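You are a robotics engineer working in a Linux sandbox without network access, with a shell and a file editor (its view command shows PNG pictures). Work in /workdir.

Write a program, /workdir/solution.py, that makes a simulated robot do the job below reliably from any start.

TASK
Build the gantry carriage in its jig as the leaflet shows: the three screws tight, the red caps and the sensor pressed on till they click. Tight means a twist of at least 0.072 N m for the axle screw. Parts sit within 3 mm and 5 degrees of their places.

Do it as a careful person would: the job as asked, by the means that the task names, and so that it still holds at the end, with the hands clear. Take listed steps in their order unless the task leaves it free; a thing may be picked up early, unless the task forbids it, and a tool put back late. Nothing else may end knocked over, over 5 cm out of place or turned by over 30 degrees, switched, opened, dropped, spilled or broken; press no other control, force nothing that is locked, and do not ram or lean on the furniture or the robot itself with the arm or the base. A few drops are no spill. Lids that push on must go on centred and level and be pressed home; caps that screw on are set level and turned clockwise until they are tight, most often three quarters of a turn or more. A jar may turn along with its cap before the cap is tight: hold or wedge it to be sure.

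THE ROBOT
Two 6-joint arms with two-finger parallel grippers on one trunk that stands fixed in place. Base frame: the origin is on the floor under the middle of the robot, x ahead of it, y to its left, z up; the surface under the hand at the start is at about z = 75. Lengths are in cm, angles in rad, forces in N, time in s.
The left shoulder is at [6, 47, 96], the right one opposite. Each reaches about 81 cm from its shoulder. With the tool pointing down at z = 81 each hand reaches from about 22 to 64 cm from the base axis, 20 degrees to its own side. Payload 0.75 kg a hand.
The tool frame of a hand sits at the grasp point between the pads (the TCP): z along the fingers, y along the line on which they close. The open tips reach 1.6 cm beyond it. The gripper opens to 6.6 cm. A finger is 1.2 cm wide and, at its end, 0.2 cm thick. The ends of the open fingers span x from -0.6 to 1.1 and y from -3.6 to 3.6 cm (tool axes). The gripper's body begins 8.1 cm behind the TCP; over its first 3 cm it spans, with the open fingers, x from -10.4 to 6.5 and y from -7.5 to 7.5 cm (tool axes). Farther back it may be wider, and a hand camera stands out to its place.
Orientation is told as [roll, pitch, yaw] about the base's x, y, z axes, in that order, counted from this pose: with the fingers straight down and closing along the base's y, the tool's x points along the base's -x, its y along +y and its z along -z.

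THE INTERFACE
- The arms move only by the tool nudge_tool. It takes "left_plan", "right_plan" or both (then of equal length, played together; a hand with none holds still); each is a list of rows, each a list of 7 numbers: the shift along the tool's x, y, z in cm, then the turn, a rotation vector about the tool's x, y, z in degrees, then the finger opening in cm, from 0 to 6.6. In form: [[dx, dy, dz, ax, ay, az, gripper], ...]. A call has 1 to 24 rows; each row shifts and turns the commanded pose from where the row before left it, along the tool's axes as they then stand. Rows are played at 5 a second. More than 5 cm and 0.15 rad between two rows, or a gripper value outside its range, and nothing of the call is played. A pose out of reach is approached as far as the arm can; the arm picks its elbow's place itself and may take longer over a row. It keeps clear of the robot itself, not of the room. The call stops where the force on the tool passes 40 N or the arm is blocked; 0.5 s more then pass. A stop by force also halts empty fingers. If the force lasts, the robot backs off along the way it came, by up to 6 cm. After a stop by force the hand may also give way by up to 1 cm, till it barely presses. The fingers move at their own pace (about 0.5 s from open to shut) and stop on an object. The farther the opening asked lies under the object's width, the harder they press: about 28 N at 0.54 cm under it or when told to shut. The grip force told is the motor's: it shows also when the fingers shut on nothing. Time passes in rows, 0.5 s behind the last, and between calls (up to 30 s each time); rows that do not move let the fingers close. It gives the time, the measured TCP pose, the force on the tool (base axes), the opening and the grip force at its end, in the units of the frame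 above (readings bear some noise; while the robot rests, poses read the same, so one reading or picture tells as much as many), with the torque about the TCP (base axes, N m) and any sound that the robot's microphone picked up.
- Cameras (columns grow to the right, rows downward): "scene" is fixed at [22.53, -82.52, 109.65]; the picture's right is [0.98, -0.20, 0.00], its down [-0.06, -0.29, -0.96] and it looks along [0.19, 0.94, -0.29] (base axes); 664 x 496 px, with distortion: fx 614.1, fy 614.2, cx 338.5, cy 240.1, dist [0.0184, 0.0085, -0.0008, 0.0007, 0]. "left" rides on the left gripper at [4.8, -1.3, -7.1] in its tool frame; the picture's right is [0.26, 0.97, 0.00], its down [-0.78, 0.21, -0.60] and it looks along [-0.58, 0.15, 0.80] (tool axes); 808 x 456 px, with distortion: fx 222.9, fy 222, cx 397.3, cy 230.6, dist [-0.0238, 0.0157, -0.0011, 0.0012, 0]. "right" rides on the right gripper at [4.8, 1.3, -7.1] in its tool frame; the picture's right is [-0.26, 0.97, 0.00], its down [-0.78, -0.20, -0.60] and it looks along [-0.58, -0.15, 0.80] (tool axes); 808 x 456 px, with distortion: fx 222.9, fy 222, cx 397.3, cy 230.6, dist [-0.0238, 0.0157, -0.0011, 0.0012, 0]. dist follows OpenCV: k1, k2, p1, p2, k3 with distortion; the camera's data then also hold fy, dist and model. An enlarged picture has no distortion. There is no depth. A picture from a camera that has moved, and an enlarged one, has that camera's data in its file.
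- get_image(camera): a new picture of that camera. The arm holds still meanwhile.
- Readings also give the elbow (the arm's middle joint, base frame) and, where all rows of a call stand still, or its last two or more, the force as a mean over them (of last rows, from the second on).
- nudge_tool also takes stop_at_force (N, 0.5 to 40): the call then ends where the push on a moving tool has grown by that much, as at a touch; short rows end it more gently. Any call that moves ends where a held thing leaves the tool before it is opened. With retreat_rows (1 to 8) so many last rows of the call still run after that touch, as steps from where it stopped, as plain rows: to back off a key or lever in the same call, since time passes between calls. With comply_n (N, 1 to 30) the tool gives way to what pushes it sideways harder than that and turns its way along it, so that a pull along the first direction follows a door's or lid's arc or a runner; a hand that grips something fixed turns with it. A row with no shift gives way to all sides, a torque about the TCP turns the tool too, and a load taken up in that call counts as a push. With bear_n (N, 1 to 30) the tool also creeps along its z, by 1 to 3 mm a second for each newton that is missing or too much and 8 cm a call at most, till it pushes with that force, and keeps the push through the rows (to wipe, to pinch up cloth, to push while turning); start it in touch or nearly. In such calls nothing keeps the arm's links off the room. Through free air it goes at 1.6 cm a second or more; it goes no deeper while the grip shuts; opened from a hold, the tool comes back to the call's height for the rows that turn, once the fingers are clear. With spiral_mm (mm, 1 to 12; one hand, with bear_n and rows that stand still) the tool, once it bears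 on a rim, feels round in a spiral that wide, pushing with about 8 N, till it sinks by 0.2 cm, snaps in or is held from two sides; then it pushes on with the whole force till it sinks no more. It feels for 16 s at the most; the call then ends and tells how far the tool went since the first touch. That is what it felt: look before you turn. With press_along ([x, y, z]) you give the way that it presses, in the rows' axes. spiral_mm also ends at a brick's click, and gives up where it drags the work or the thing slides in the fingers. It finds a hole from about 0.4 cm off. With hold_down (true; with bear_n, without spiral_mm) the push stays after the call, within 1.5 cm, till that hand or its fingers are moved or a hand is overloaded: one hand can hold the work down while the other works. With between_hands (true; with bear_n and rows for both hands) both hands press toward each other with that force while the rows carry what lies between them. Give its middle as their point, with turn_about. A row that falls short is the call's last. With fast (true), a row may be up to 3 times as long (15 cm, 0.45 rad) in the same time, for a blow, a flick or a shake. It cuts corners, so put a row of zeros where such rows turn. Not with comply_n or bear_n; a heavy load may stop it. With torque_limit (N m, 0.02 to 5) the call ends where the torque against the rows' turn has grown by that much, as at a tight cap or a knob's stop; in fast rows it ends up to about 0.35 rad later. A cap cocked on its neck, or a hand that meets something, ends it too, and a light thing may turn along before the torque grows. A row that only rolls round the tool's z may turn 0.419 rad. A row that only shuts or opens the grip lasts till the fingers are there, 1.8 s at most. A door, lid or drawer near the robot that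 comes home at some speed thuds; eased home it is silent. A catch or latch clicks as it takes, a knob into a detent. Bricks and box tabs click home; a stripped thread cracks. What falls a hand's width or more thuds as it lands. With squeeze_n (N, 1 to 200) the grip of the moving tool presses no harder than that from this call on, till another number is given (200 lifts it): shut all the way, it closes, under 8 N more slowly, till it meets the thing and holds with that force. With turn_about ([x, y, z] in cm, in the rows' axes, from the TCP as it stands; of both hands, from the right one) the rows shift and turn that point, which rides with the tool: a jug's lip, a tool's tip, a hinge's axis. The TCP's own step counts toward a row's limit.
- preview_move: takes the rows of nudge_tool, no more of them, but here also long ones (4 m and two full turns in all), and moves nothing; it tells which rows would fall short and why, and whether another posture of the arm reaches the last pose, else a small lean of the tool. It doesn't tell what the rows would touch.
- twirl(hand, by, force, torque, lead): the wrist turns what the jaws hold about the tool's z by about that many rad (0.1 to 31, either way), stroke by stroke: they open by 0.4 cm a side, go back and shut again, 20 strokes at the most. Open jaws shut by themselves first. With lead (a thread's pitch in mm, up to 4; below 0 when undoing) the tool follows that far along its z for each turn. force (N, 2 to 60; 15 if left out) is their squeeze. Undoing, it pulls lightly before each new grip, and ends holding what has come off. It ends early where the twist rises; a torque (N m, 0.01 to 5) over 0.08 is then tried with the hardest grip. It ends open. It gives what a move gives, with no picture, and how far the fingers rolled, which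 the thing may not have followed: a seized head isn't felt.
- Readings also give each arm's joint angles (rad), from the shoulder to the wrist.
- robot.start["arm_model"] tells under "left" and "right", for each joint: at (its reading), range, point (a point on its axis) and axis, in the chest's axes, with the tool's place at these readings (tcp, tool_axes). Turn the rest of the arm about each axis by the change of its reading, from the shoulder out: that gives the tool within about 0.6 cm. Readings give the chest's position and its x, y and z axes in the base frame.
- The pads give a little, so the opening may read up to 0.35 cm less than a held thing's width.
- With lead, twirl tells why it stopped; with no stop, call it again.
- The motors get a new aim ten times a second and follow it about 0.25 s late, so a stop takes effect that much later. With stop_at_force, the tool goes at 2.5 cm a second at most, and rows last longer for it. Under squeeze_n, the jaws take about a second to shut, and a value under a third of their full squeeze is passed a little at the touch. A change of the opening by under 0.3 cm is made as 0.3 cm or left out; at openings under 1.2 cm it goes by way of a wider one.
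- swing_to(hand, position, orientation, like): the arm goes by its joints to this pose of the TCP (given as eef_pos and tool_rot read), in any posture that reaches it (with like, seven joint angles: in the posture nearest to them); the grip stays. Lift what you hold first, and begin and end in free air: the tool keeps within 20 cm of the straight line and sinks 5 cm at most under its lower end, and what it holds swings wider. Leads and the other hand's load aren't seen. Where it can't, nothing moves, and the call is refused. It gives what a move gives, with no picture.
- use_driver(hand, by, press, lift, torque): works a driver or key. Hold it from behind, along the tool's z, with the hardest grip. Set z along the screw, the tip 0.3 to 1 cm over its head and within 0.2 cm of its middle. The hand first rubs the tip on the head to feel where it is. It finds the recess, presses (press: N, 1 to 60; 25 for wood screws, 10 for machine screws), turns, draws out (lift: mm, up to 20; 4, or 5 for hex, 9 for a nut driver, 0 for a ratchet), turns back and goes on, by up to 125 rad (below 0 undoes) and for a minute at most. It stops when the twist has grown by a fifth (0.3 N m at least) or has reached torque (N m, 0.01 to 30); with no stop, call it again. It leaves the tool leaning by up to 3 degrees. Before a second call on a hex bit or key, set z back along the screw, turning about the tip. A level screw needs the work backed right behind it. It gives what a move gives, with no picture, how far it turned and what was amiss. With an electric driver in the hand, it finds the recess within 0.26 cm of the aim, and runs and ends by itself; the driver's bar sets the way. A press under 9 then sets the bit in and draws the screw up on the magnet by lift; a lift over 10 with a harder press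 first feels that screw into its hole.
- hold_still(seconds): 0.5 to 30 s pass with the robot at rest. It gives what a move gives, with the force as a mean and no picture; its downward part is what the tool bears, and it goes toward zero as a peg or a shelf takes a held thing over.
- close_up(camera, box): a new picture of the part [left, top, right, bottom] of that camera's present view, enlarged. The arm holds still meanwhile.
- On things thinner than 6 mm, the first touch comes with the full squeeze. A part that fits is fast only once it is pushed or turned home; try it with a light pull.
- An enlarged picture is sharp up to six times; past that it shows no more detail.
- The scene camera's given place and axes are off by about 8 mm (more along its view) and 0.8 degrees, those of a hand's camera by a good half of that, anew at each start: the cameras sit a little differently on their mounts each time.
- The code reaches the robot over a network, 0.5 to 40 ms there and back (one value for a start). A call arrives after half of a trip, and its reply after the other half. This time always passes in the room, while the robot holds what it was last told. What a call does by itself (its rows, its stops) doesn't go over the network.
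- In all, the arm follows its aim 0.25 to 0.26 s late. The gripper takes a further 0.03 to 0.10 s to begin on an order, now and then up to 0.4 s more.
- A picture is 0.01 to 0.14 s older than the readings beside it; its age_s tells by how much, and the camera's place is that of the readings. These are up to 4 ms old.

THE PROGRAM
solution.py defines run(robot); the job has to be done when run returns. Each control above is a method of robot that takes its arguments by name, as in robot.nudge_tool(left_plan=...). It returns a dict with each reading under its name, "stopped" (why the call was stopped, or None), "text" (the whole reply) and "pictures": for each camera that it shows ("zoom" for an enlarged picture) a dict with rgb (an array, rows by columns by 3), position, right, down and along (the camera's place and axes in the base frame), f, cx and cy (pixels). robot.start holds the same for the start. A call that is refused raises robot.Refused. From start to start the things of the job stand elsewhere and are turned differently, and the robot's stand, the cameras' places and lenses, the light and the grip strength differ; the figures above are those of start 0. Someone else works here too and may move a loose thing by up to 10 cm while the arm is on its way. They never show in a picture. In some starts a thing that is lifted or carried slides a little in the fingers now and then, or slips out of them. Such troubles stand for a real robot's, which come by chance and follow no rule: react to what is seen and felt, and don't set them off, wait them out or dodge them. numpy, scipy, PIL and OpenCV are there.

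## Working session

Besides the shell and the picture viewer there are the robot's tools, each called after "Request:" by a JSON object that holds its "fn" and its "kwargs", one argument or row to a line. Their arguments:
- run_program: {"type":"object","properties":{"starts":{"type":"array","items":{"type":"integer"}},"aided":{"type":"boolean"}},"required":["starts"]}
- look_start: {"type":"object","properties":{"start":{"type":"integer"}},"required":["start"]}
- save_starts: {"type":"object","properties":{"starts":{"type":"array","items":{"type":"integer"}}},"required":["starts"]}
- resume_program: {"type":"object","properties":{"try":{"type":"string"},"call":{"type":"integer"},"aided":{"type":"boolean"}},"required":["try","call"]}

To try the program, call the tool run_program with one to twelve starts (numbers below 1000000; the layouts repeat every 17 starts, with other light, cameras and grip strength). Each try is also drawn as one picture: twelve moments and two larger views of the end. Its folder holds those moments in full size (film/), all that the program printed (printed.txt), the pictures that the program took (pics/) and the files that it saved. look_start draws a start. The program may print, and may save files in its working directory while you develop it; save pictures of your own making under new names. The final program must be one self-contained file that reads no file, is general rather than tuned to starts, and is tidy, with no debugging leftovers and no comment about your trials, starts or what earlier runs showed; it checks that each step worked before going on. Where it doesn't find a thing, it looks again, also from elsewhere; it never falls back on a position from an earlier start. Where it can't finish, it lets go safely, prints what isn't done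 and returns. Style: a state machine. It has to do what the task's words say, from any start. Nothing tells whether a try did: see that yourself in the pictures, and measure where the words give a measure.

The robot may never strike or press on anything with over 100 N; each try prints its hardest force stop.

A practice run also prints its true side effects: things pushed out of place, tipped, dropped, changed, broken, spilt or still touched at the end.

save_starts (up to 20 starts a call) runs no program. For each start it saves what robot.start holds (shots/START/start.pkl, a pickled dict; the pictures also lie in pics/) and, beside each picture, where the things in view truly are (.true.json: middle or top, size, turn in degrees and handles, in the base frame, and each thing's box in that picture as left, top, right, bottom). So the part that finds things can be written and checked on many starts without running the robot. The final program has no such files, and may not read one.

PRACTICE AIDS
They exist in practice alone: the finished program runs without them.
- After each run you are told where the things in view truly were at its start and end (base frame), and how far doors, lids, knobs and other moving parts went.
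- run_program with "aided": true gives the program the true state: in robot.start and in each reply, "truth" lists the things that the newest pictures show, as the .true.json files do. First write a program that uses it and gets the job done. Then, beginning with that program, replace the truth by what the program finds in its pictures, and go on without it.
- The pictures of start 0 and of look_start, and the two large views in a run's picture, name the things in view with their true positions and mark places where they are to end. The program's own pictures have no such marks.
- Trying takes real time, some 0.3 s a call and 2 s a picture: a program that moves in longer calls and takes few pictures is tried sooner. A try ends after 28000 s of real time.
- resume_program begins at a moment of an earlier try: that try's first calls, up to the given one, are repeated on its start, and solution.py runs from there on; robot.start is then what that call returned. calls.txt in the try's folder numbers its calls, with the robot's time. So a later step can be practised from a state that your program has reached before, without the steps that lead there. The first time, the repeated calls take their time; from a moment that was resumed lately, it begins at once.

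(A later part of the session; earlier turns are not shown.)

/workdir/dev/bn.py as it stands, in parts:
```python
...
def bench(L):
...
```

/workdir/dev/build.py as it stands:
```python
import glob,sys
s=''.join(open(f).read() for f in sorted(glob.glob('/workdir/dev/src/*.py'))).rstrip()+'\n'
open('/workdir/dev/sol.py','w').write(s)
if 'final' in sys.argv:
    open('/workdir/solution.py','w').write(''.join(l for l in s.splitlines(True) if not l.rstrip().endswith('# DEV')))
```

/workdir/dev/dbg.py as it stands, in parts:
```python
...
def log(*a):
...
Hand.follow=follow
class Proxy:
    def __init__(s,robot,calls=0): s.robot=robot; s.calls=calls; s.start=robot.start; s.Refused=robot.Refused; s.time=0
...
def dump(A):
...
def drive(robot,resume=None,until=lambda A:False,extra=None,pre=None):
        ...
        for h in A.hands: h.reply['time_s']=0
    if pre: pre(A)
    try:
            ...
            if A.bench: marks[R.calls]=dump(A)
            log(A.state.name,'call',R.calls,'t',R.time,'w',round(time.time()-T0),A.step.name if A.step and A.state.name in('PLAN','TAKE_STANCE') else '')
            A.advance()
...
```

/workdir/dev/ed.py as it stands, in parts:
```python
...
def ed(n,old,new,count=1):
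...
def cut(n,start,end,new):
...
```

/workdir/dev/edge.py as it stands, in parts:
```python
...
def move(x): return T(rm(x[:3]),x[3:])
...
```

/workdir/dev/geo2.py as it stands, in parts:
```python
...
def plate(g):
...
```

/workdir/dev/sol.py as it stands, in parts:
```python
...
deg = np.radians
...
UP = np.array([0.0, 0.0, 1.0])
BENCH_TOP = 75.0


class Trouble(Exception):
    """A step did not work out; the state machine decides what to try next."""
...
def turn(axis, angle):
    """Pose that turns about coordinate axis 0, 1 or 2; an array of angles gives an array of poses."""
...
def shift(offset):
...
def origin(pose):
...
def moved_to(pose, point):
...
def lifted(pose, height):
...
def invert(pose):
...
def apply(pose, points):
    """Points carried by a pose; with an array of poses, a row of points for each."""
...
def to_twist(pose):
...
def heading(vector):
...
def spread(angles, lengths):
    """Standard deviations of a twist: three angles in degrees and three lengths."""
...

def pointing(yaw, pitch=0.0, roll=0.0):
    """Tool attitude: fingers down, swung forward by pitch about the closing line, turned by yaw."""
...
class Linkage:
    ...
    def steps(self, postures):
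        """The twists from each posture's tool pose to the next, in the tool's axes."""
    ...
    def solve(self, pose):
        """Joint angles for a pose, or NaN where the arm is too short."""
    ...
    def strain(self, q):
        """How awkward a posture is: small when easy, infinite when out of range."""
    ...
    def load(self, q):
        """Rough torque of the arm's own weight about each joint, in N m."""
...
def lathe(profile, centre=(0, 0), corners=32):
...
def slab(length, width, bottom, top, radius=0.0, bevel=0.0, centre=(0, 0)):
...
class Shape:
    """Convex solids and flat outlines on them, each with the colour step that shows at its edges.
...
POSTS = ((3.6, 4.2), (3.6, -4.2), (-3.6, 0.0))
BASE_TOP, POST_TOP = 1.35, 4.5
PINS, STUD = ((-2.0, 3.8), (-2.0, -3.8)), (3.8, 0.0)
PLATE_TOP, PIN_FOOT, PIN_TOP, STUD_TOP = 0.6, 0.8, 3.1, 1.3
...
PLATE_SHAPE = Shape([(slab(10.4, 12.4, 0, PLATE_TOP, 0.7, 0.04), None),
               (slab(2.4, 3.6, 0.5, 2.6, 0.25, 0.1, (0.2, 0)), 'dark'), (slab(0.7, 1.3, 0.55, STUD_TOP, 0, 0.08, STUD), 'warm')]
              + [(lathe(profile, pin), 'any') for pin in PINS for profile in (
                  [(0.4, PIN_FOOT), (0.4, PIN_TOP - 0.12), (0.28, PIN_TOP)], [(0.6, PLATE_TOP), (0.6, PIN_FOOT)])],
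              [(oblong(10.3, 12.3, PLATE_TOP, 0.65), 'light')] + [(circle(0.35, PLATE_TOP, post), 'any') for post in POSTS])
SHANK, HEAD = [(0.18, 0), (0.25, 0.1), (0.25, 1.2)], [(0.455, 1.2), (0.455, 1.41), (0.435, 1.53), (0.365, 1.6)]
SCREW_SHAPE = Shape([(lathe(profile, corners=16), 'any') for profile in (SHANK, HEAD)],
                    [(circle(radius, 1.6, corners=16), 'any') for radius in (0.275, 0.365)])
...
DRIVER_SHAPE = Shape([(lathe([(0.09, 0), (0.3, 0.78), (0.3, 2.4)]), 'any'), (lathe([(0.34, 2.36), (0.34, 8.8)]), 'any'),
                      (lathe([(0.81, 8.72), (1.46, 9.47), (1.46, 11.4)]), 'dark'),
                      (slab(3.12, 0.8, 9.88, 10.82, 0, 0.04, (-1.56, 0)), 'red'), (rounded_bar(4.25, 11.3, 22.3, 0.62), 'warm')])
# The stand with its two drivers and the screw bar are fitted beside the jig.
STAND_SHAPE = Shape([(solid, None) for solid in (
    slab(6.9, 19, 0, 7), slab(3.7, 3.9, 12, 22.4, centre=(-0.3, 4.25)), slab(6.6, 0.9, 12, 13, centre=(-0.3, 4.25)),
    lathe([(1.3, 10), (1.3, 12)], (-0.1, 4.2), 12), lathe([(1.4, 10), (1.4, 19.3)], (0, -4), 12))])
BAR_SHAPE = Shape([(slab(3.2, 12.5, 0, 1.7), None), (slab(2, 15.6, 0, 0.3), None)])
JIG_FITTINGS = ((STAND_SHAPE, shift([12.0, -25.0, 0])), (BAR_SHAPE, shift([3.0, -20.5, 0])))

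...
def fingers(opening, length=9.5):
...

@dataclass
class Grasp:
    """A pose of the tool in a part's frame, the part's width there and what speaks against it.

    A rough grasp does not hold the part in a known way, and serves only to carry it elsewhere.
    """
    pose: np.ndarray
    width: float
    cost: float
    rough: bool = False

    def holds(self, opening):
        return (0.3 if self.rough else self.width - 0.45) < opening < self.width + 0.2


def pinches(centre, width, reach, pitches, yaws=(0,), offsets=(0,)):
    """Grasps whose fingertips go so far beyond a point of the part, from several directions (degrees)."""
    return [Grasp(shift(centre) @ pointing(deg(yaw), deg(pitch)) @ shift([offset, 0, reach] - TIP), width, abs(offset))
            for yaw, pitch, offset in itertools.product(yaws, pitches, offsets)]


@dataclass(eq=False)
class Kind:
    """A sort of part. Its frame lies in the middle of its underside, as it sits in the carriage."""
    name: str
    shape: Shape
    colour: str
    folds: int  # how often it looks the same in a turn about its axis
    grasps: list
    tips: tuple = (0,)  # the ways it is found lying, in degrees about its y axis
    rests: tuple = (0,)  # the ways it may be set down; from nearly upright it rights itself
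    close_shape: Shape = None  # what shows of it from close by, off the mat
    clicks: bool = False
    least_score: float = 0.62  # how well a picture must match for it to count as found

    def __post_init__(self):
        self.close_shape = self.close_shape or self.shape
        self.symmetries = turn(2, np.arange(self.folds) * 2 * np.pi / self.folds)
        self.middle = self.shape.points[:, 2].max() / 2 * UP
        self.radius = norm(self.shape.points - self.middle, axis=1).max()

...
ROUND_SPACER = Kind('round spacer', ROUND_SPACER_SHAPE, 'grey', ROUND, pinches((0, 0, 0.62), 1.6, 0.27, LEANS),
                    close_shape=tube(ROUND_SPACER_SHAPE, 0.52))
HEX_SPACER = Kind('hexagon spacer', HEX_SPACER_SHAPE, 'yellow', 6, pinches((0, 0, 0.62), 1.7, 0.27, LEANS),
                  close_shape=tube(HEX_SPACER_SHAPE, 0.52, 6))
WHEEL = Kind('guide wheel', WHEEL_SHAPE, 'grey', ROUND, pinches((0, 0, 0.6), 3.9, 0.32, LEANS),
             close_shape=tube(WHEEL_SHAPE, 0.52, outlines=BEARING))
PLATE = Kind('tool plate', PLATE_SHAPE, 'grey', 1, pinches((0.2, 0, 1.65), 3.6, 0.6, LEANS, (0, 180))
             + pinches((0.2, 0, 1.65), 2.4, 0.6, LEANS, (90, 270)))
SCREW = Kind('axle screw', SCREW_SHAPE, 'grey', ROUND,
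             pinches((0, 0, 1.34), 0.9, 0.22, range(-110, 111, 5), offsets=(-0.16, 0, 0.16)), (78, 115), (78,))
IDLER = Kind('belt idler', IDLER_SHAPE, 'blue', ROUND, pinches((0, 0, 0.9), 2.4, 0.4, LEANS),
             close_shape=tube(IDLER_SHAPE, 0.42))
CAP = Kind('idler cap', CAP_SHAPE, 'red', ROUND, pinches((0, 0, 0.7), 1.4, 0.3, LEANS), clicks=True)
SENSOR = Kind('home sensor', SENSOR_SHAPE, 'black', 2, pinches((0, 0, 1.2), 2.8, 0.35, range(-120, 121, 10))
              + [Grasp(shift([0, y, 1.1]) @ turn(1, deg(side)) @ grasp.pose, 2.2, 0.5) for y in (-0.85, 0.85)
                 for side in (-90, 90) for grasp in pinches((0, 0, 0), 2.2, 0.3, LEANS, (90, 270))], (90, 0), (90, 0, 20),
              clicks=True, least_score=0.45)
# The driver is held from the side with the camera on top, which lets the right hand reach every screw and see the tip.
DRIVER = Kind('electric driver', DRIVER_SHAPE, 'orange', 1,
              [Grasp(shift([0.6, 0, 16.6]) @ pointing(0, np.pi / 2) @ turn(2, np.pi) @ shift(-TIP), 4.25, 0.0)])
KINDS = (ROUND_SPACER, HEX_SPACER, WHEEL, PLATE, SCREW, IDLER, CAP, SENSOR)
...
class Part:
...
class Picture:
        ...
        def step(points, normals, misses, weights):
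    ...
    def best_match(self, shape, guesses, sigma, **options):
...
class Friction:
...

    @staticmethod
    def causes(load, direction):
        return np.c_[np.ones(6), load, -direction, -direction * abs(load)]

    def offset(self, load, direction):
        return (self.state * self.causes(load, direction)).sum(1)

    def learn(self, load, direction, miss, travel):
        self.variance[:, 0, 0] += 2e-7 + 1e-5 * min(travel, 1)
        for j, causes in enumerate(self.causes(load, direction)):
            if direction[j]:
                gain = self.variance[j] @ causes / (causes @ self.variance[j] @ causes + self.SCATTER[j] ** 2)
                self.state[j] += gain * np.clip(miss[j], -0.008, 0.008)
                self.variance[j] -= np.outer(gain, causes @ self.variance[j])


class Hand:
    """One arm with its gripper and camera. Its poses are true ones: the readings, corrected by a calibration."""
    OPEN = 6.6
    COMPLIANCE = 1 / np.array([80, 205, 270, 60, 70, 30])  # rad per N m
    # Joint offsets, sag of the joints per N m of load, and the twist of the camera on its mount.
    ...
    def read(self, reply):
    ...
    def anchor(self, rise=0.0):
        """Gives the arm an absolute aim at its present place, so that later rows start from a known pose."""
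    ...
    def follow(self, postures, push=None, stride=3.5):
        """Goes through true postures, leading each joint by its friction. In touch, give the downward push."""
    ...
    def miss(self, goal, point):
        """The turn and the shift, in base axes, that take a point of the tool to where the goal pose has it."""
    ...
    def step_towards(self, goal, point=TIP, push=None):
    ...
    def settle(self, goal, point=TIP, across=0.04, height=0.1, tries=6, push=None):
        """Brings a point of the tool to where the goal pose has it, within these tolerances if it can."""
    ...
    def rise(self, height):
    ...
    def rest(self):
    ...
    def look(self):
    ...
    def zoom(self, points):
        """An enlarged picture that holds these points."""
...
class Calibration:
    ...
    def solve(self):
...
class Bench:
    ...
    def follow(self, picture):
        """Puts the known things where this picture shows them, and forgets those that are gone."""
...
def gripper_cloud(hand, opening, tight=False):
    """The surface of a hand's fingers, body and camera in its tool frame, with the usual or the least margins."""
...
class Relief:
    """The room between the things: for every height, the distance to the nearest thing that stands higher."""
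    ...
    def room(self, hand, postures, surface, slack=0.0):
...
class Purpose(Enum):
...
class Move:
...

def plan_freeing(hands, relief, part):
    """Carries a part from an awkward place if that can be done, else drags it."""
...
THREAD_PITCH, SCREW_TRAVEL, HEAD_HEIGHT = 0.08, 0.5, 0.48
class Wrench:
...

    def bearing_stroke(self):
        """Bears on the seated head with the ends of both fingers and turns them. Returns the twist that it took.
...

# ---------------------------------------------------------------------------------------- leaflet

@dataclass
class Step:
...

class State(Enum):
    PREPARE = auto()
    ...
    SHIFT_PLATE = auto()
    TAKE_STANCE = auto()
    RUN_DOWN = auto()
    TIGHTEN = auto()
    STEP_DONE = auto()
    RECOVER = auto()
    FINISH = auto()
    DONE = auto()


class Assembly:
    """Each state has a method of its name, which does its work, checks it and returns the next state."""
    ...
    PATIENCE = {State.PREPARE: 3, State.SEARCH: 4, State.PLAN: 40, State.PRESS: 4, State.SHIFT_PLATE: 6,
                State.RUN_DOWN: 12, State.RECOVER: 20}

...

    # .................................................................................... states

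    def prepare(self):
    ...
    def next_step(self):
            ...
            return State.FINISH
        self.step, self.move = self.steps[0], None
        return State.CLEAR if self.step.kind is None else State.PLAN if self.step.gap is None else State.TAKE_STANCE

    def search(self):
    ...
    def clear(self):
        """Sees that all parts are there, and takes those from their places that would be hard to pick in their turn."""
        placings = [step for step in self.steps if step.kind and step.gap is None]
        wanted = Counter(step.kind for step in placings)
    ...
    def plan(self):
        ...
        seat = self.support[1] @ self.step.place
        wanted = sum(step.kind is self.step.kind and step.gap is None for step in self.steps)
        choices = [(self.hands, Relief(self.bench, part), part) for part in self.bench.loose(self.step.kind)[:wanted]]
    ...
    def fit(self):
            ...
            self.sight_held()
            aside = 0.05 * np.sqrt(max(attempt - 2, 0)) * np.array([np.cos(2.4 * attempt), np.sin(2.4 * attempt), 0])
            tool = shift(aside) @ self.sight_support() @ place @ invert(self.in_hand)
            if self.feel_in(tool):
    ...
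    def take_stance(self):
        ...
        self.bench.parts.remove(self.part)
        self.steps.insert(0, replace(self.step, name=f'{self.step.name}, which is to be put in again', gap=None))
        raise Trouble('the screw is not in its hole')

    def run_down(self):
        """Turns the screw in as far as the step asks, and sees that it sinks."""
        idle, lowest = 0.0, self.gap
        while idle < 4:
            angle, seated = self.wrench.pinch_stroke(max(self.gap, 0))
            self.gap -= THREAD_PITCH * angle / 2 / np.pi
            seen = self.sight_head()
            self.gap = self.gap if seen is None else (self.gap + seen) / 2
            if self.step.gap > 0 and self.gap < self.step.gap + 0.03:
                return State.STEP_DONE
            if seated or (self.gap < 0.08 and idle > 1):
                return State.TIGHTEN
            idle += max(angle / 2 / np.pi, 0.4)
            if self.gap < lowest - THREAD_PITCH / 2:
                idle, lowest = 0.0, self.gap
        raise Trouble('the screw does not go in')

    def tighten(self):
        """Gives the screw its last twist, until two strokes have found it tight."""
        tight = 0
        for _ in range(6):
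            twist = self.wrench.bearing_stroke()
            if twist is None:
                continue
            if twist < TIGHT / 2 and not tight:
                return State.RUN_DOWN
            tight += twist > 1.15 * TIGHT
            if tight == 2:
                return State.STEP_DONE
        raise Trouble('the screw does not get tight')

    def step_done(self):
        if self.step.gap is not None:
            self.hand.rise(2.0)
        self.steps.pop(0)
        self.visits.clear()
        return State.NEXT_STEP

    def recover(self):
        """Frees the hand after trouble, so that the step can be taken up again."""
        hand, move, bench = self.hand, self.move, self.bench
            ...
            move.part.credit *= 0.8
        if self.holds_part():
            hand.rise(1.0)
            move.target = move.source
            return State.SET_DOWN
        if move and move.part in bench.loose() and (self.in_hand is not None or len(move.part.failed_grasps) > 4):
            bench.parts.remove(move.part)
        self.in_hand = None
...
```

View /workdir/v/leaf2.png

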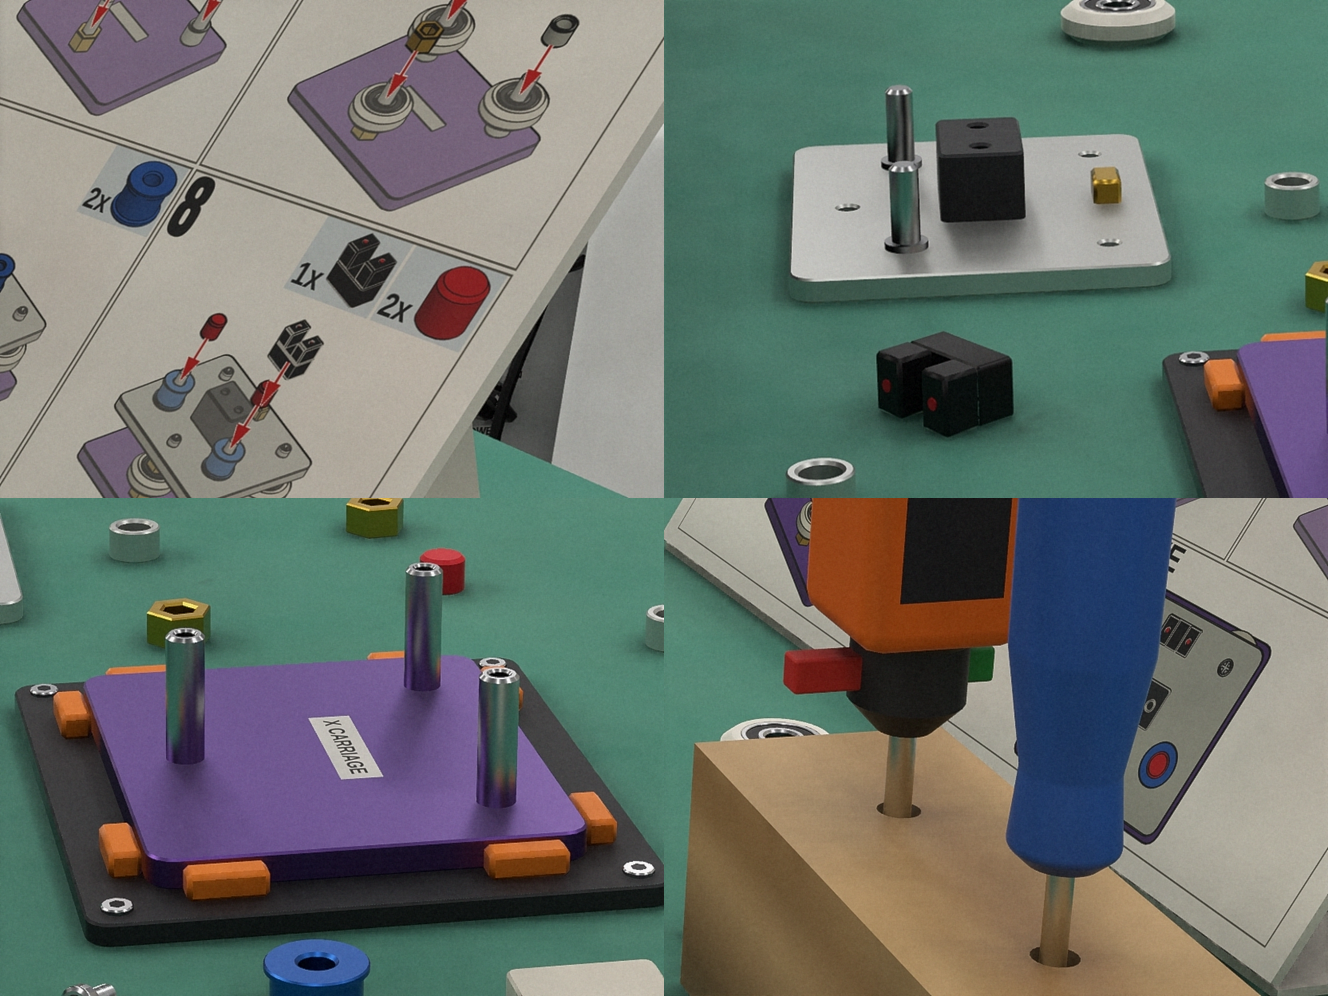

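```bash
cd /workdir; grep -n -B40 -m1 "does not go in" runs/053_start137/log.txt | grep -v "step \|pic #" | cut -c1-200; grep -n "^[A-Z_]* call" runs/054_start0/log.txt | tail -40 | cut -c1-100
```

```text
683-    pinch gap 0.40 [-2.32  1.54 -4.7 ] 0.0 5.4
684-      twist -0.02 angle 0.0 0.0 [ 2.32 -1.54  4.7 ]
686-    head 0.89 [-0.04 -0.11 -0.13]
695-    pinch gap 0.38 [-2.26  1.02 -4.66] 0.0 5.4
696-      twist -0.07 angle 0.0 0.0 [ 2.26 -1.02  4.66]
698-    head 0.87 [-0.01 -0.15 -0.11]
707-    pinch gap 0.39 [-1.62  0.49 -4.84] 0.0 5.4
708-      twist -0.01 angle 0.0 0.0 [ 1.62 -0.49  4.84]
710-    head 0.46 [-0.05  0.02 -0.43]
719-    pinch gap 0.39 [-1.9   0.22 -4.74] 0.0 5.4
720-      twist -0.07 angle 0.0 0.0 [ 1.9  -0.22  4.74]
722-    head 0.46 [-0.08  0.01 -0.41]
723:starting the rear left screw: the screw does not go in
265:INSPECT call 278 t 303.0 w 268 
266:STEP_DONE call 279 t 303.8 w 268 
267:NEXT_STEP call 279 t 303.8 w 268 
268:TAKE_STANCE call 279 t 303.8 w 268 starting the rear left screw
278:RUN_DOWN call 288 t 320.1 w 278 
285:STEP_DONE call 296 t 329.7 w 288 
286:NEXT_STEP call 297 t 331.4 w 289 
287:PLAN call 297 t 331.4 w 289 axle screw in the rear right post
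289:APPROACH call 297 t 331.4 w 289 
300:PICK call 307 t 345.6 w 298 
310:FIT call 316 t 352.5 w 304 
321:INSPECT call 326 t 369.4 w 324 
322:STEP_DONE call 327 t 370.1 w 325 
323:NEXT_STEP call 327 t 370.1 w 325 
324:TAKE_STANCE call 327 t 370.1 w 325 starting the rear right screw
334:RUN_DOWN call 335 t 380.5 w 332 
345:STEP_DONE call 347 t 392.9 w 344 
346:NEXT_STEP call 348 t 394.5 w 345 
347:PLAN call 348 t 394.5 w 345 axle screw in the front post
349:SEARCH call 348 t 394.5 w 345 
391:NEXT_STEP call 437 t 483.2 w 412 
392:PLAN call 437 t 483.2 w 412 axle screw in the front post
394:APPROACH call 437 t 483.2 w 413 
402:NEXT_STEP call 442 t 491.9 w 419 
403:PLAN call 442 t 491.9 w 419 axle screw in the front post
405:APPROACH call 442 t 491.9 w 420 
415:PICK call 450 t 502.4 w 428 
430:SET_DOWN call 464 t 512.8 w 436 
438:NEXT_STEP call 475 t 525.7 w 447 
439:PLAN call 475 t 525.7 w 447 axle screw in the front post
441:APPROACH call 475 t 525.7 w 447 
453:PICK call 483 t 532.6 w 454 
463:FIT call 492 t 539.5 w 460 
476:INSPECT call 503 t 556.3 w 482 
477:STEP_DONE call 504 t 557.1 w 482 
478:NEXT_STEP call 504 t 557.1 w 482 
479:TAKE_STANCE call 504 t 557.1 w 482 starting the front screw
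489:RUN_DOWN call 512 t 571.0 w 491 
502:STEP_DONE call 528 t 591.8 w 517 
503:NEXT_STEP call 529 t 593.2 w 517 
```

```bash
cd /workdir/dev; cat m.py; cat off.py; python3 m.py "057_0:2,3,4,5,6,8,9,10,11" 3 520 1
```

```text
# m.py "run:idx,idx run:idx" cols width gamma
from off import *
ims=[]
for spec in sys.argv[1].split():
    run,idx=spec.split(':'); R=Run(run if 'start' in run else run.replace('_','_start'))
    ims+=[R.show(i%len(R.L),float(sys.argv[4]) if len(sys.argv)>4 else 1) for i in eval('np.r_[%s]'%idx.replace('-',':'))]
mont(ims,cols=int(sys.argv[2]),w=int(sys.argv[3]))
# offline helpers: replay saved pictures
import sys,pickle,json,glob,time; sys.path.insert(0,'/workdir/dev')
from sol import *
np.set_printoptions(precision=2,suppress=True,linewidth=220)
KN={k.name:k for k in (*KINDS,DRIVER)}
class Run:
    def __init__(s,run):
        s.run=run; s.D=pickle.load(open(f'/workdir/runs/{run}/data.pkl','rb')); s.start=s.D['start']; s.no=int(run.split('start')[1])
        s.H={n:Hand(s,n) for n in('left','right')}; s.L=s.D['pics']
    def pic(s,i,last=False):
        p=s.L[i]; h=s.H[p['hand']]; h.joints=p['joints']; h.opening=p['opening']
        h.calibration=[q for q in s.L if q['hand']==p['hand']][-1]['cal'] if last else p['cal']
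        d=dict(p['data']); d['rgb']=cv2.imread(f'/workdir/runs/{s.run}/img/{i}.jpg') if d['rgb'] is None else cv2.imdecode(d['rgb'],1); return Picture(h,d)
    def show(s,i,gamma=1,best=True):
        p=s.pic(i); im=(255*(p.data['rgb']/255.)**gamma).astype('u1'); F={}
        for n,pose,sc in s.L[i]['fits']:
            if n not in F or sc>F[n][1] or not best: F[n]=(pose,sc)
        for k,(n,(pose,sc)) in enumerate(F.items()):
            draw(p,JIG if n=='jig' else fingers(p.opening) if n=='fingers' else KN[n].close_shape,pose,im)
            cv2.putText(im,f'{n} {sc:.2f}',(5,50+25*k),0,.8,(255,255,0),2)
        cv2.putText(im,f'#{i} {p.hand.name} t={s.L[i]["time"]}',(5,22),0,.8,(255,255,0),2)
        return im
def truth(start):
    T={}
    for f in glob.glob(f'/workdir/shots/{start%17}/pics/*.true.json'):
        for t in json.load(open(f))['things']: T[tuple(t['centre'])]=t
    return list(T.values())
def mont(ims,f='/workdir/v/a.png',cols=3,w=None):
    ims=[np.clip(i,0,255).astype('u1') for i in ims]
    if w: ims=[cv2.resize(i,(w,int(w*ims[0].shape[0]/ims[0].shape[1])),interpolation=cv2.INTER_AREA) for i in ims]
    ims+=[ims[0]*0]*(-len(ims)%cols)
    cv2.imwrite(f,np.vstack([np.hstack(ims[k:k+cols]) for k in range(0,len(ims),cols)])[:,:,::-1])
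def draw(p,shape,pose,im=None,col=(255,255,0),screens=()):
    im=p.data['rgb'].copy() if im is None else im
    for u in p.edge_points(shape,pose,screens)[1]: cv2.circle(im,(int(round(u[0])),int(round(u[1]))),1 if p.focal[0]>500 else 0,col,-1)
    return im
if __name__=='__main__':
    # off.py RUN indices cols width gamma
    R=Run(sys.argv[1]); I=eval('np.r_[%s]'%sys.argv[2]); a=sys.argv[3:]+[3,600,1][len(sys.argv)-3:]
    mont([R.show(i%len(R.L),float(a[2])) for i in I],cols=int(a[0]),w=int(a[1]))
```

View /workdir/v/a.png

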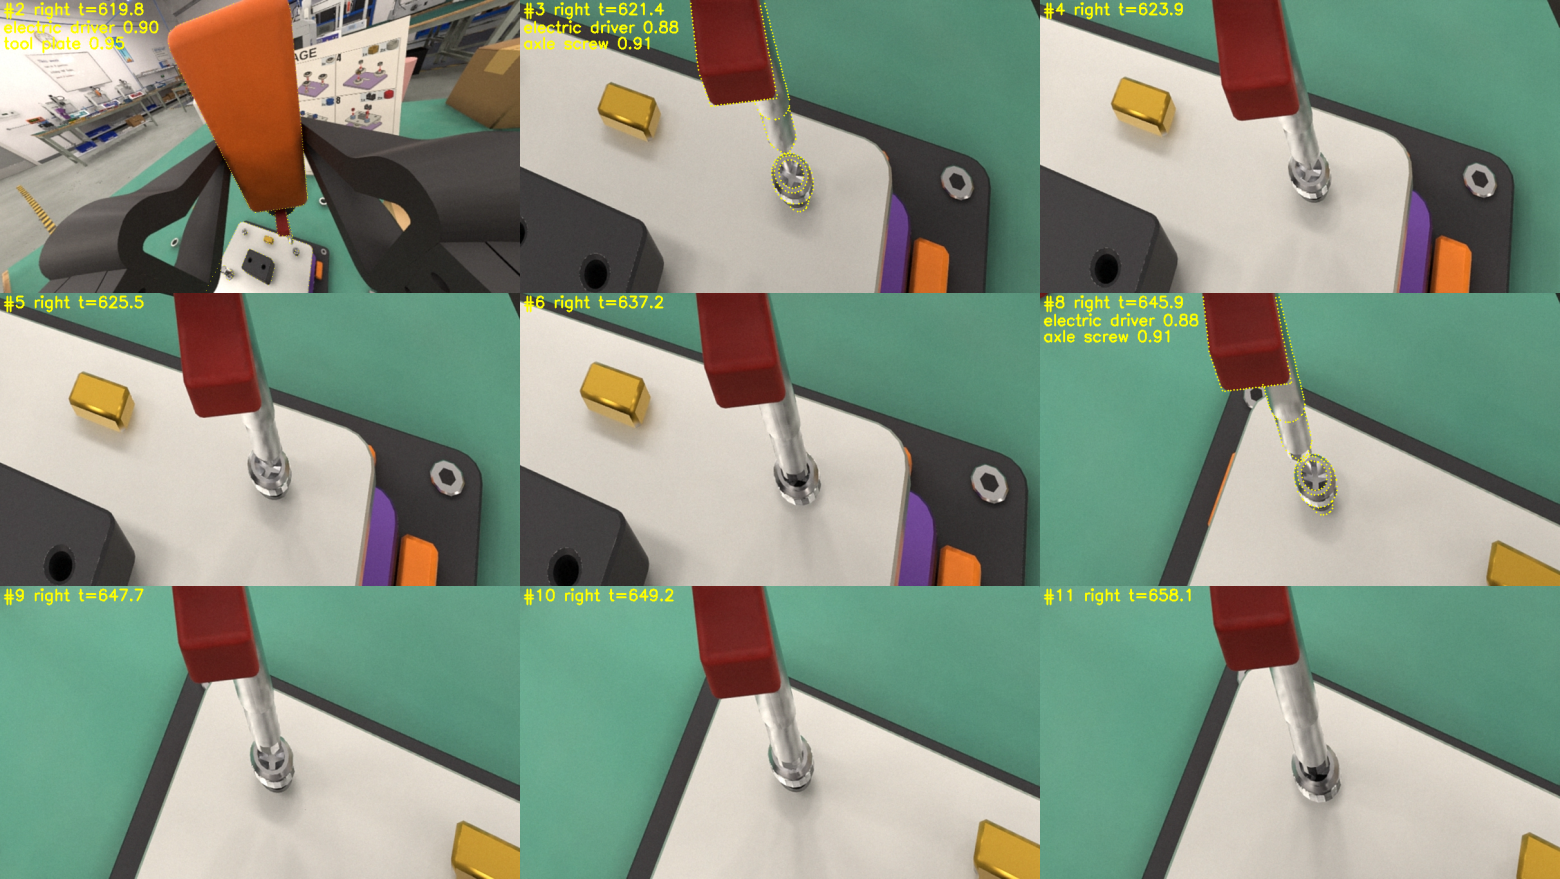

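```bash
cd /workdir/dev; cat ed.py; cp -r src src_bak_057; cat > p14.py <<'EOF'
from ed import *
import re
# state enum moves in front of the leaflet
s=open('src/90_assembly.py').read()
a,b=s.index('class State(Enum):'),s.index('class Assembly:')
enum=s[a:b]
open('src/90_assembly.py','w').write(s[:a]+s[b:])
enum=enum.replace("""    TAKE_STANCE = auto()
    RUN_DOWN = auto()
    TIGHTEN = auto()
""","""    TAKE_STANCE = auto()
    RUN_DOWN = auto()
    TAKE_DRIVER = auto()
    AIM_DRIVER = auto()
    DRIVE = auto()
    RETURN_DRIVER = auto()
""")
open('src/85_steps.py','w').write('''# ---------------------------------------------------------------------------------------- leaflet

'''+enum+'''@dataclass
class Step:
    """A step of the job, the state it begins in and the place of its part on the jig or on the plate."""
    name: str
    begins: State
    kind: Kind = None
    place: np.ndarray = None
    lead_in: float = 0.0  # how far above its place the part engages
    on_plate: bool = False


TAKING_DRIVER = Step('taking the electric driver', State.TAKE_DRIVER)
RETURNING_DRIVER = Step('putting the electric driver back', State.RETURN_DRIVER)


def leaflet():
    posts = list(zip(('rear left', 'rear right', 'front'), POSTS))
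    pins = list(zip(('left', 'right'), PINS))
    spacers = (ROUND_SPACER, ROUND_SPACER, HEX_SPACER)
    yield Step('laying the parts ready', State.CLEAR)
    for layer, kinds, z in (('lower ', spacers, 1.4), ('', (WHEEL,) * 3, 2.4), ('upper ', spacers, 3.5)):
        for (name, post), kind in zip(posts, kinds):
            yield Step(f'{layer}{kind.name} on the {name} post', State.PLAN, kind, shift([*post, z]) @ turn(2, deg(30)),
                       POST_TOP - z)
    yield Step(PLATE.name, State.PLAN, PLATE, shift(POST_TOP * UP))
    for name, post in posts:
        yield Step(f'{SCREW.name} in the {name} post', State.PLAN, SCREW, shift([*post, 0]), PLATE_TOP, True)
        yield Step(f'starting the {name} screw', State.TAKE_STANCE, SCREW, shift([*post, 0]), PLATE_TOP, True)
    yield TAKING_DRIVER
    for name, post in posts:
        yield Step(f'tightening the {name} screw', State.AIM_DRIVER, SCREW, shift([*post, 0]), PLATE_TOP, True)
    yield RETURNING_DRIVER
    for name, pin in pins:
        yield Step(f'{IDLER.name} on the {name} pin', State.PLAN, IDLER, shift([*pin, PIN_FOOT]), PIN_TOP - PIN_FOOT, True)
    yield Step(SENSOR.name, State.PLAN, SENSOR, shift([*STUD, PLATE_TOP]), STUD_TOP - PLATE_TOP, True)
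    for name, pin in pins:
        yield Step(f'{CAP.name} on the {name} pin', State.PLAN, CAP, shift([*pin, 2.3]), PIN_TOP - 2.3, True)


''')
ed('90',"""        self.step, self.move = self.steps[0], None
        return State.CLEAR if self.step.kind is None else State.PLAN if self.step.gap is None else State.TAKE_STANCE
""","""        self.step = self.steps[0]
        if self.in_hand is None:
            self.move = None
        return self.step.begins
""")
ed('90',"placings = [step for step in self.steps if step.kind and step.gap is None]","placings = [step for step in self.steps if step.begins is State.PLAN]")
ed('90',"wanted = sum(step.kind is self.step.kind and step.gap is None for step in self.steps)","wanted = sum(step.kind is self.step.kind and step.begins is State.PLAN for step in self.steps)")
ed('90',"which is to be put in again', gap=None))","which is to be put in again', begins=State.PLAN))")
cut('90',"    def run_down(self):","    def recover(self):",'''    def run_down(self):
        """Turns the screw a little with the fingers, and sees that it sinks."""
        for _ in range(5):
            self.gap -= THREAD_PITCH * self.wrench.pinch_stroke(max(self.gap, 0))[0] / 2 / np.pi
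            seen = self.sight_head()
            self.gap = self.gap if seen is None else (self.gap + seen) / 2
            if self.gap < 0.38:
                break
        self.hand.rise(2.0)
        return State.STEP_DONE

    def take_driver(self):
        """Takes the electric driver from the side and lifts it out of its stand."""
        hand, grasp = self.hands[1], DRIVER.grasps[0]
        self.hand, hand.grip = hand, Hand.OPEN
        home, tries = self.bench.jig @ STAND_PLACE @ DRIVER_PLACE, self.visits[State.TAKE_DRIVER] - 1
        self.travel(hand, hand.arm.solve(home @ shift([-7, 1.5 * np.sin(2.4 * tries), tries % 3]) @ grasp.pose))
        home = self.sight_driver(hand.look(), home, spread(1.5, 1.0), [(STAND_BLOCK, self.bench.jig @ STAND_PLACE, 0.1)])
        self.part = Part(DRIVER, home, fitted=True)
        self.move = Move(hand, self.part, grasp, home, home, Purpose.RELAY, 0.0)
        hand.follow(hand.arm.solve(home @ shift(np.outer((-7, -5, -3, -1.5, 0), (1, 0, 0))) @ grasp.pose))
        hand.settle(home @ grasp.pose, across=0.1, height=0.2)
        self.grip_part(home)
        hand.payload, tool = DRIVER_WEIGHT, hand.pose
        self.bench.parts.append(self.part)
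        hand.follow(hand.arm.solve(lifted(tool, np.arange(1.0, STAND_TOP + 1.5))), push=0)
        hand.rest()
        self.sight_held_driver()
        self.move.source = tool @ self.in_hand
        hand.follow([hand.arm.solve(shift(-7 * home[:3, 0]) @ hand.pose)])
        SCENE(self, 'mat', hand.pose @ self.in_hand @ shift(11 * UP), 100)  # DEV
        hand.zoom(apply(hand.pose @ self.in_hand, lathe([(1.2, -1), (1.2, 4)])))  # DEV
        return State.STEP_DONE

    def aim_driver(self):
        """Brings the tip of the driver over the head of the screw."""
        hand, head = self.hand, self.step.place @ shift(SCREW_LENGTH * UP)
        attitude = driving_attitude(hand, Relief(self.bench, self.part), origin(self.support[1] @ head))
        self.travel(hand, hand.arm.solve(moved_to(attitude, origin(self.support[1] @ head) + 2 * UP) @ invert(self.in_hand)))
        self.plate = self.sight(self.sight_held_driver(), *self.support)
        hand.settle(moved_to(attitude, origin(self.plate @ head) + 1.2 * UP) @ invert(self.in_hand), origin(self.in_hand),
                    across=0.15, height=0.25, tries=3)
        hand.rest()
        picture = hand.zoom(apply(self.plate @ head, lathe([(1.2, -1), (1.2, 4)])))
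        driver = picture.tool @ self.in_hand
        match = picture.match(DRIVER_SHAPE, driver, spread((0.3, 0.3, 0.2), 0.03), reach=8, pivot=lifted(driver, 10))
        print('    tip %.2f' % match.score, 10 * (origin(match.pose) - origin(driver)))  # DEV
        self.in_hand = invert(picture.tool) @ match.pose
        start = self.plate @ self.step.place
        match = picture.best_match(SCREW_SHAPE, lifted(start, -np.linspace(0, SCREW_TRAVEL, 4)), spread(1, (0.08, 0.08, 0.2)),
                                   screens=[(DRIVER_SHAPE, match.pose, 0.05), (PLATE_SHAPE, self.plate, 0)], reach=8, slide=10)
        print('    head %.2f' % match.score, origin(invert(start) @ match.pose))  # DEV
        if match.score < 0.6:
            raise Trouble('the screw does not show in its hole')
        self.move.target = moved_to(attitude, apply(match.pose, SCREW_LENGTH * UP))
        return State.DRIVE

    def drive(self):
        """Presses the driver, which starts under pressure, into the head and follows it down until the clutch clicks."""
        hand, tip, tool = self.hand, origin(self.in_hand), self.move.target @ invert(self.in_hand)
        hand.settle(lifted(tool, 0.2), tip, across=0.05, height=0.15)
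        SCENE(self, 'a', self.move.target)  # DEV
        for height in (-0.15, -0.45):
            hand.step_towards(lifted(tool, height), tip, push=0)
        SCENE(self, 'b', self.move.target)  # DEV
        hand.zoom(apply(self.move.target, lathe([(1.2, -1), (1.2, 3)])))  # DEV
        hand.heard_click = False
        for push in np.minimum(np.arange(4, 50, 2), 14):
            hand.step_towards(lifted(tool, -hand.miss(tool, tip)[5] - 0.15), tip, push=push)
            if hand.heard_click:
                break
        SCENE(self, 'c', self.move.target)  # DEV
        hand.anchor()
        hand.rise(2.5)
        hand.rest()
        SCENE(self, 'd', self.move.target)  # DEV
        if not hand.heard_click:
            raise Trouble('the clutch does not click')
        return State.STEP_DONE

    def return_driver(self):
        """Feels the driver back into its hole in the stand, and draws the hand away from it."""
        hand, home = self.hand, self.move.source
        over = lifted(home, STAND_TOP + 1)
        if abs(origin(hand.pose @ self.in_hand) - origin(over)).max() > 3:
            self.travel(hand, hand.arm.solve(over @ shift([-7, 0, 0]) @ invert(self.in_hand)))
            hand.follow(hand.arm.solve(over @ shift(np.outer((-4, -2, 0), (1, 0, 0))) @ invert(self.in_hand)))
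        for attempt in range(12):
            hand.rest()
            self.sight_held_driver()
            tip, tool = origin(self.in_hand), shift(3 * spiral(attempt)) @ home @ invert(self.in_hand)
            hand.settle(lifted(tool, STAND_TOP), tip, across=0.1, height=0.2, tries=4)
            SCENE(self, 'r', lifted(home, STAND_TOP))  # DEV
            for height in STAND_TOP - np.array([0.8, 1.6]):
                hand.step_towards(lifted(tool, height), tip, push=0)
            if -hand.miss(tool, tip)[5] < STAND_TOP - 1.1:
                break
            hand.rise(1.2)
        else:
            raise Trouble('the driver does not go into its stand')
        hand.follow(hand.arm.solve(lifted(tool, np.linspace(STAND_TOP - 2.5, 0.5, 6))), push=0)
        hand.settle(tool, tip, across=0.2, height=0.12, tries=3, push=0)
        if hand.miss(tool, tip)[5] < -0.8:
            raise Trouble('the driver sticks in its stand')
        hand.payload, self.in_hand = 0.0, None
        self.bench.parts.remove(self.part)
        hand.grip = Hand.OPEN
        hand.rest()
        hand.follow(hand.arm.solve(shift(np.outer((-1.5, -3, -5, -7), home[:3, 0])) @ hand.pose))
        hand.rest()
        self.sight_driver(hand.look(), home, spread(1.5, 1.0), [(STAND_BLOCK, self.bench.jig @ STAND_PLACE, 0.1)])  # DEV
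        return State.STEP_DONE

    def step_done(self):
        self.steps.pop(0)
        self.visits.clear()
        return State.NEXT_STEP

''')
ed('90',"""    # .................................................................................... states
""",'''    @staticmethod
    def sight_driver(picture, guess, sigma, screens=()):
        match = picture.best_match(DRIVER_SHAPE, lifted(guess, np.array([0, -0.7, 0.7])), sigma, slide=20, reach=8,
                                   screens=[*picture.screens(), *screens], pivot=guess @ shift(DRIVER_GRIP * UP))
        print('    driver %.2f' % match.score, 10 * origin(invert(guess) @ match.pose), np.degrees(to_twist(invert(guess) @ match.pose)[:3]))  # DEV
        if match.score < 0.7:
            raise Trouble('the electric driver cannot be made out')
        return match.pose

    def sight_held_driver(self):
        """Measures how the driver sits between the fingers. Returns the picture."""
        if not self.holds_part():
            raise Trouble('the electric driver has slipped out of the fingers')
        picture = self.hand.look()
        self.in_hand = invert(picture.tool) @ self.sight_driver(picture, picture.tool @ self.in_hand,
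                                                                spread((0.5, 3, 0.5), (0.5, 0.05, 0.7)))
        return picture

    # .................................................................................... states
''')
ed('90',"""            aside = 0.05 * np.sqrt(max(attempt - 2, 0)) * np.array([np.cos(2.4 * attempt), np.sin(2.4 * attempt), 0])
            tool = shift(aside) @""","""            tool = shift(spiral(attempt - 2) / 2) @""")
ed('90',"""        if self.holds_part():
            hand.rise(1.0)
            move.target = move.source
""","""        if self.holds_part():
            hand.rise(1.0)
            if self.part.kind is DRIVER:
                return State.NEXT_STEP
            move.target = move.source
""")
ed('90',"State.RUN_DOWN: 12, State.RECOVER: 20}","State.TAKE_DRIVER: 6, State.AIM_DRIVER: 6, State.RETURN_DRIVER: 4, State.RECOVER: 20}")
ed('10',"def pointing(yaw",'''def spiral(attempt):
    """Level offsets that spread out evenly from nothing, about a millimetre apart."""
    return 0.1 * np.sqrt(max(attempt, 0)) * np.array([np.cos(2.4 * attempt), np.sin(2.4 * attempt), 0])


def pointing(yaw''')
ed('20',"""STAND_SHAPE = Shape([(solid, None) for solid in (
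    slab(6.9, 19, 0, 7), slab(""","""STAND_TOP, STAND_PLACE, DRIVER_PLACE = 7.0, shift([12.0, -25.0, 0]), shift([0, 4.2, 0.5])
STAND_BLOCK = Shape([(slab(6.9, 19, 0, STAND_TOP), None)])
STAND_SHAPE = Shape([(solid, None) for solid in (
    STAND_BLOCK.points, slab(""")
ed('20',"((STAND_SHAPE, shift([12.0, -25.0, 0])),","((STAND_SHAPE, STAND_PLACE),")
ed('20',"SHANK, HEAD = [","SCREW_LENGTH = 1.6\nSHANK, HEAD = [")
ed('25',"DRIVER = Kind('electric driver'","DRIVER_GRIP, DRIVER_WEIGHT = 16.6, 3.0\nDRIVER = Kind('electric driver'")
ed('25',"shift([0.6, 0, 16.6])","shift([0.6, 0, DRIVER_GRIP])")
ed('70',"def plan_freeing(",'''def driving_attitude(hand, relief, head):
    """The heading of the upright driver over a screw's head with which the hand is most at ease."""
    attitudes = turn(2, heading(head - hand.arm.shoulder) + deg(np.arange(-60, 61, 5)))
    postures = np.array([hand.arm.solve(moved_to(attitudes, head + height * UP) @ DRIVER.grasps[0].pose) for height in (-1, 3)])
    costs = hand.arm.strain(postures).max(0)
    reached = np.isfinite(costs)
    if not reached.any():
        raise Trouble('the driver does not reach the screw')
    costs[reached] += 10 * np.clip(1 - relief.room(hand, postures[0, reached], gripper_cloud(hand, DRIVER.grasps[0].width)), 0, None)
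    print('    attitude', np.arange(-60, 61, 5)[costs.argmin()], costs.min(), np.degrees(postures[0, costs.argmin()]))  # DEV
    return attitudes[costs.argmin()]


def plan_freeing(''')
cut('75',"    def bearing_stroke(self):","# END","")  if False else None
s=open('src/75_wrench.py').read(); open('src/75_wrench.py','w').write(s[:s.index("    def bearing_stroke(self):")]+"\n")
ed('10',"BENCH_TOP = 75.0\n","BENCH_TOP = 75.0\nSCENE = lambda *a: None  # DEV\n")
s=open('dbg.py').read()
if 'def SCENE' not in s:
    s=s.replace("class Proxy:",'''SC=[0]
def SCENE(A,name,pose,half=42):
    if not SC[0]: return
    s=A.robot.start['pictures'].get('scene') or SC[1]; p=origin(pose)-np.array(s['position']); x=p@s['right']/(p@s['along'])*s['f']+s['cx']; y=p@s['down']/(p@s['along'])*s['f']+s['cy']
    r=A.robot.close_up(camera='scene',box=[int(max(x-half*1.33,0)),int(max(y-half,0)),int(min(x+half*1.33,663)),int(min(y+half,495))])['pictures']['zoom']
    n='sc%02d%s'%(SC[0],name); SC[0]+=1; cv2.imwrite(n+'.png',r['rgb'][:,:,::-1]); pickle.dump({k:v for k,v in r.items() if k!='rgb'},open(n+'.pkl','wb')); log('      scene',n)
sol.SCENE=SCENE
class Proxy:''')
    s=s.replace("    if pre: pre(A)","    SC.append(pickle.load(open(f'/workdir/runs/{resume[0]}/data.pkl','rb'))['start']['pictures']['scene'] if resume else None); robot.start.setdefault('pictures',{})\n    if pre: pre(A)")
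    s=s.replace("in('PLAN','TAKE_STANCE')","in('PLAN','TAKE_STANCE','AIM_DRIVER')")
    open('dbg.py','w').write(s)
EOF
python3 p14.py && python3 build.py && cat > t55.py <<'EOF'
from dbg import *
import sol
sol.print=print
for run,call in (('054_start0',529),('054_start5',354)):
    A=load(run,call); print([s.name for s in A.steps][:3])
    h=A.hands[1]; plate=next(p.pose for p in A.bench.parts if p.kind is PLATE)
    for post in POSTS: driving_attitude(h,Relief(A.bench),apply(plate,[*post,1.6]))
    print(np.degrees(h.arm.solve(A.bench.jig@STAND_PLACE@DRIVER_PLACE@DRIVER.grasps[0].pose)))
EOF
python3 t55.py
```

```text
# tiny patch helper: ed('20', old, new)
import glob
def ed(n,old,new,count=1):
    p=glob.glob(f'/workdir/dev/src/{n}*.py')[0]; s=open(p).read()
    assert old in s,('NOT FOUND',n,old[:70])
    open(p,'w').write(s.replace(old,new,count) if count else s.replace(old,new))
def cut(n,start,end,new):
    p=glob.glob(f'/workdir/dev/src/{n}*.py')[0]; s=open(p).read()
    a=s.index(start); b=s.index(end,a+1) if end else len(s)
    open(p,'w').write(s[:a]+new+s[b:])
['tightening the front screw', 'putting the electric driver back', 'belt idler on the left pin']
    attitude -55 1.197490578810433 [ 72.94  52.7   62.88 -97.34  75.06 -63.45]
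    attitude -60 1.0735775256185915 [ 70.99  44.31  79.8  -94.9   82.81 -55.58]
    attitude -60 1.0695690175599752 [ 79.72  43.05  82.34 -94.85  83.21 -54.32]
[  48.02   33.03  117.14 -127.69   70.69  -23.18]
['tightening the front screw', 'putting the electric driver back', 'belt idler on the left pin']
    attitude -25 2.6049688346756663 [  65.58   57.41   53.76 -118.12   39.41  -55.33]
    attitude -45 1.5090452326300576 [  68.19   54.33   59.99 -103.05   63.44  -62.59]
    attitude 45 1.4873656953927117 [ 43.81  53.01  62.65 103.61  63.9   61.18]
[  52.37   45.78   88.53 -118.57   63.9   -38.94]
```

```bash
cd /workdir/dev; python3 - <<'EOF'
from ed import *
ed('70',"deg(np.arange(-60, 61, 5)))","deg(np.arange(-60, -9, 5)))")
ed('70',"np.arange(-60, 61, 5)[costs","np.arange(-60, -9, 5)[costs")
EOF
cd /workdir; dev/rs 054_start0 529 False "SC[0]=1; LIMIT[0]=1500; A.steps=[s for s in leaflet() if 'driver' in s.name or 'tightening' in s.name]; A.state=State.NEXT_STEP; A.visits.clear()"
```

```text
(no output)
```

Request:
{"fn": "resume_program", "kwargs": {
  "try": "054_start0",
  "call": 529
}}

```text
start 0: the program ran to its end; ended at 702 s after 129 calls; force stops 0; side effects: none; picture: runs/058_start0/film.png
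truly, at the start (base frame, cm): round spacer middle [55.0, -5.9, 75.5], turned -25.0 degrees; round spacer middle [23.6, 1.4, 75.5], turned 62.0 degrees; hexagon spacer middle [45.6, 23.1, 75.5], turned 127.0 degrees; round spacer middle [52.0, 10.8, 75.5], turned 9.0 degrees; round spacer middle [37.6, 21.7, 75.5], turned -128.0 degrees; hexagon spacer middle [37.7, 13.6, 75.5], turned -111.0 degrees; guide wheel middle [56.5, -0.2, 75.5], turned 72.0 degrees; guide wheel middle [54.5, 32.7, 75.5], turned 161.0 degrees; guide wheel middle [34.5, 42.1, 75.5], turned 52.0 degrees; tool plate middle [28.4, 22.1, 76.6], turned -91.0 degrees; belt idler middle [32.5, -26.4, 75.7], turned -123.0 degrees; belt idler middle [36.9, -11.9, 75.7], turned 161.0 degrees; axle screw middle [49.8, -12.3, 75.3], turned -17.0 degrees; axle screw middle [31.9, -10.8, 75.3], turned 104.0 degrees; axle screw middle [27.5, -23.8, 75.3], turned -41.0 degrees; idler cap middle [46.5, 17.0, 75.5], turned 5.0 degrees
truly, at the end (base frame, cm): round spacer middle [23.6, 1.4, 75.5], turned 62.0 degrees; hexagon spacer middle [45.6, 23.1, 75.5], turned 127.0 degrees; round spacer middle [52.0, 10.8, 75.5], turned 9.0 degrees; round spacer middle [37.6, 21.7, 75.5], turned -128.0 degrees; hexagon spacer middle [37.7, 13.6, 75.5], turned -111.0 degrees; guide wheel middle [56.5, -0.2, 75.5], turned 72.0 degrees; guide wheel middle [54.5, 32.7, 75.5], turned 161.0 degrees; guide wheel middle [34.5, 42.1, 75.5], turned 52.0 degrees; tool plate middle [39.5, 0.8, 81.0], turned -90.0 degrees; belt idler middle [32.5, -26.4, 75.7], turned -123.0 degrees; belt idler middle [36.9, -11.9, 75.7], turned 161.0 degrees; axle screw middle [35.9, 0.8, 79.8], turned -4.0 degrees; axle screw middle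 [43.1, -3.4, 79.8], turned 171.0 degrees; axle screw middle [43.1, 5.0, 79.8], turned 95.0 degrees; idler cap middle [46.5, 17.0, 75.5], turned 5.0 degrees; idler cap middle [35.0, -35.3, 75.5], turned 151.0 degrees
left 0 DONE calls 658 cpu 5 wall 134 recov 0 | way [[39.0, -24.0, 97.0], [29.0, -45.0, 103.0], [29.0, -45.0, 103.0]] 3.5
```

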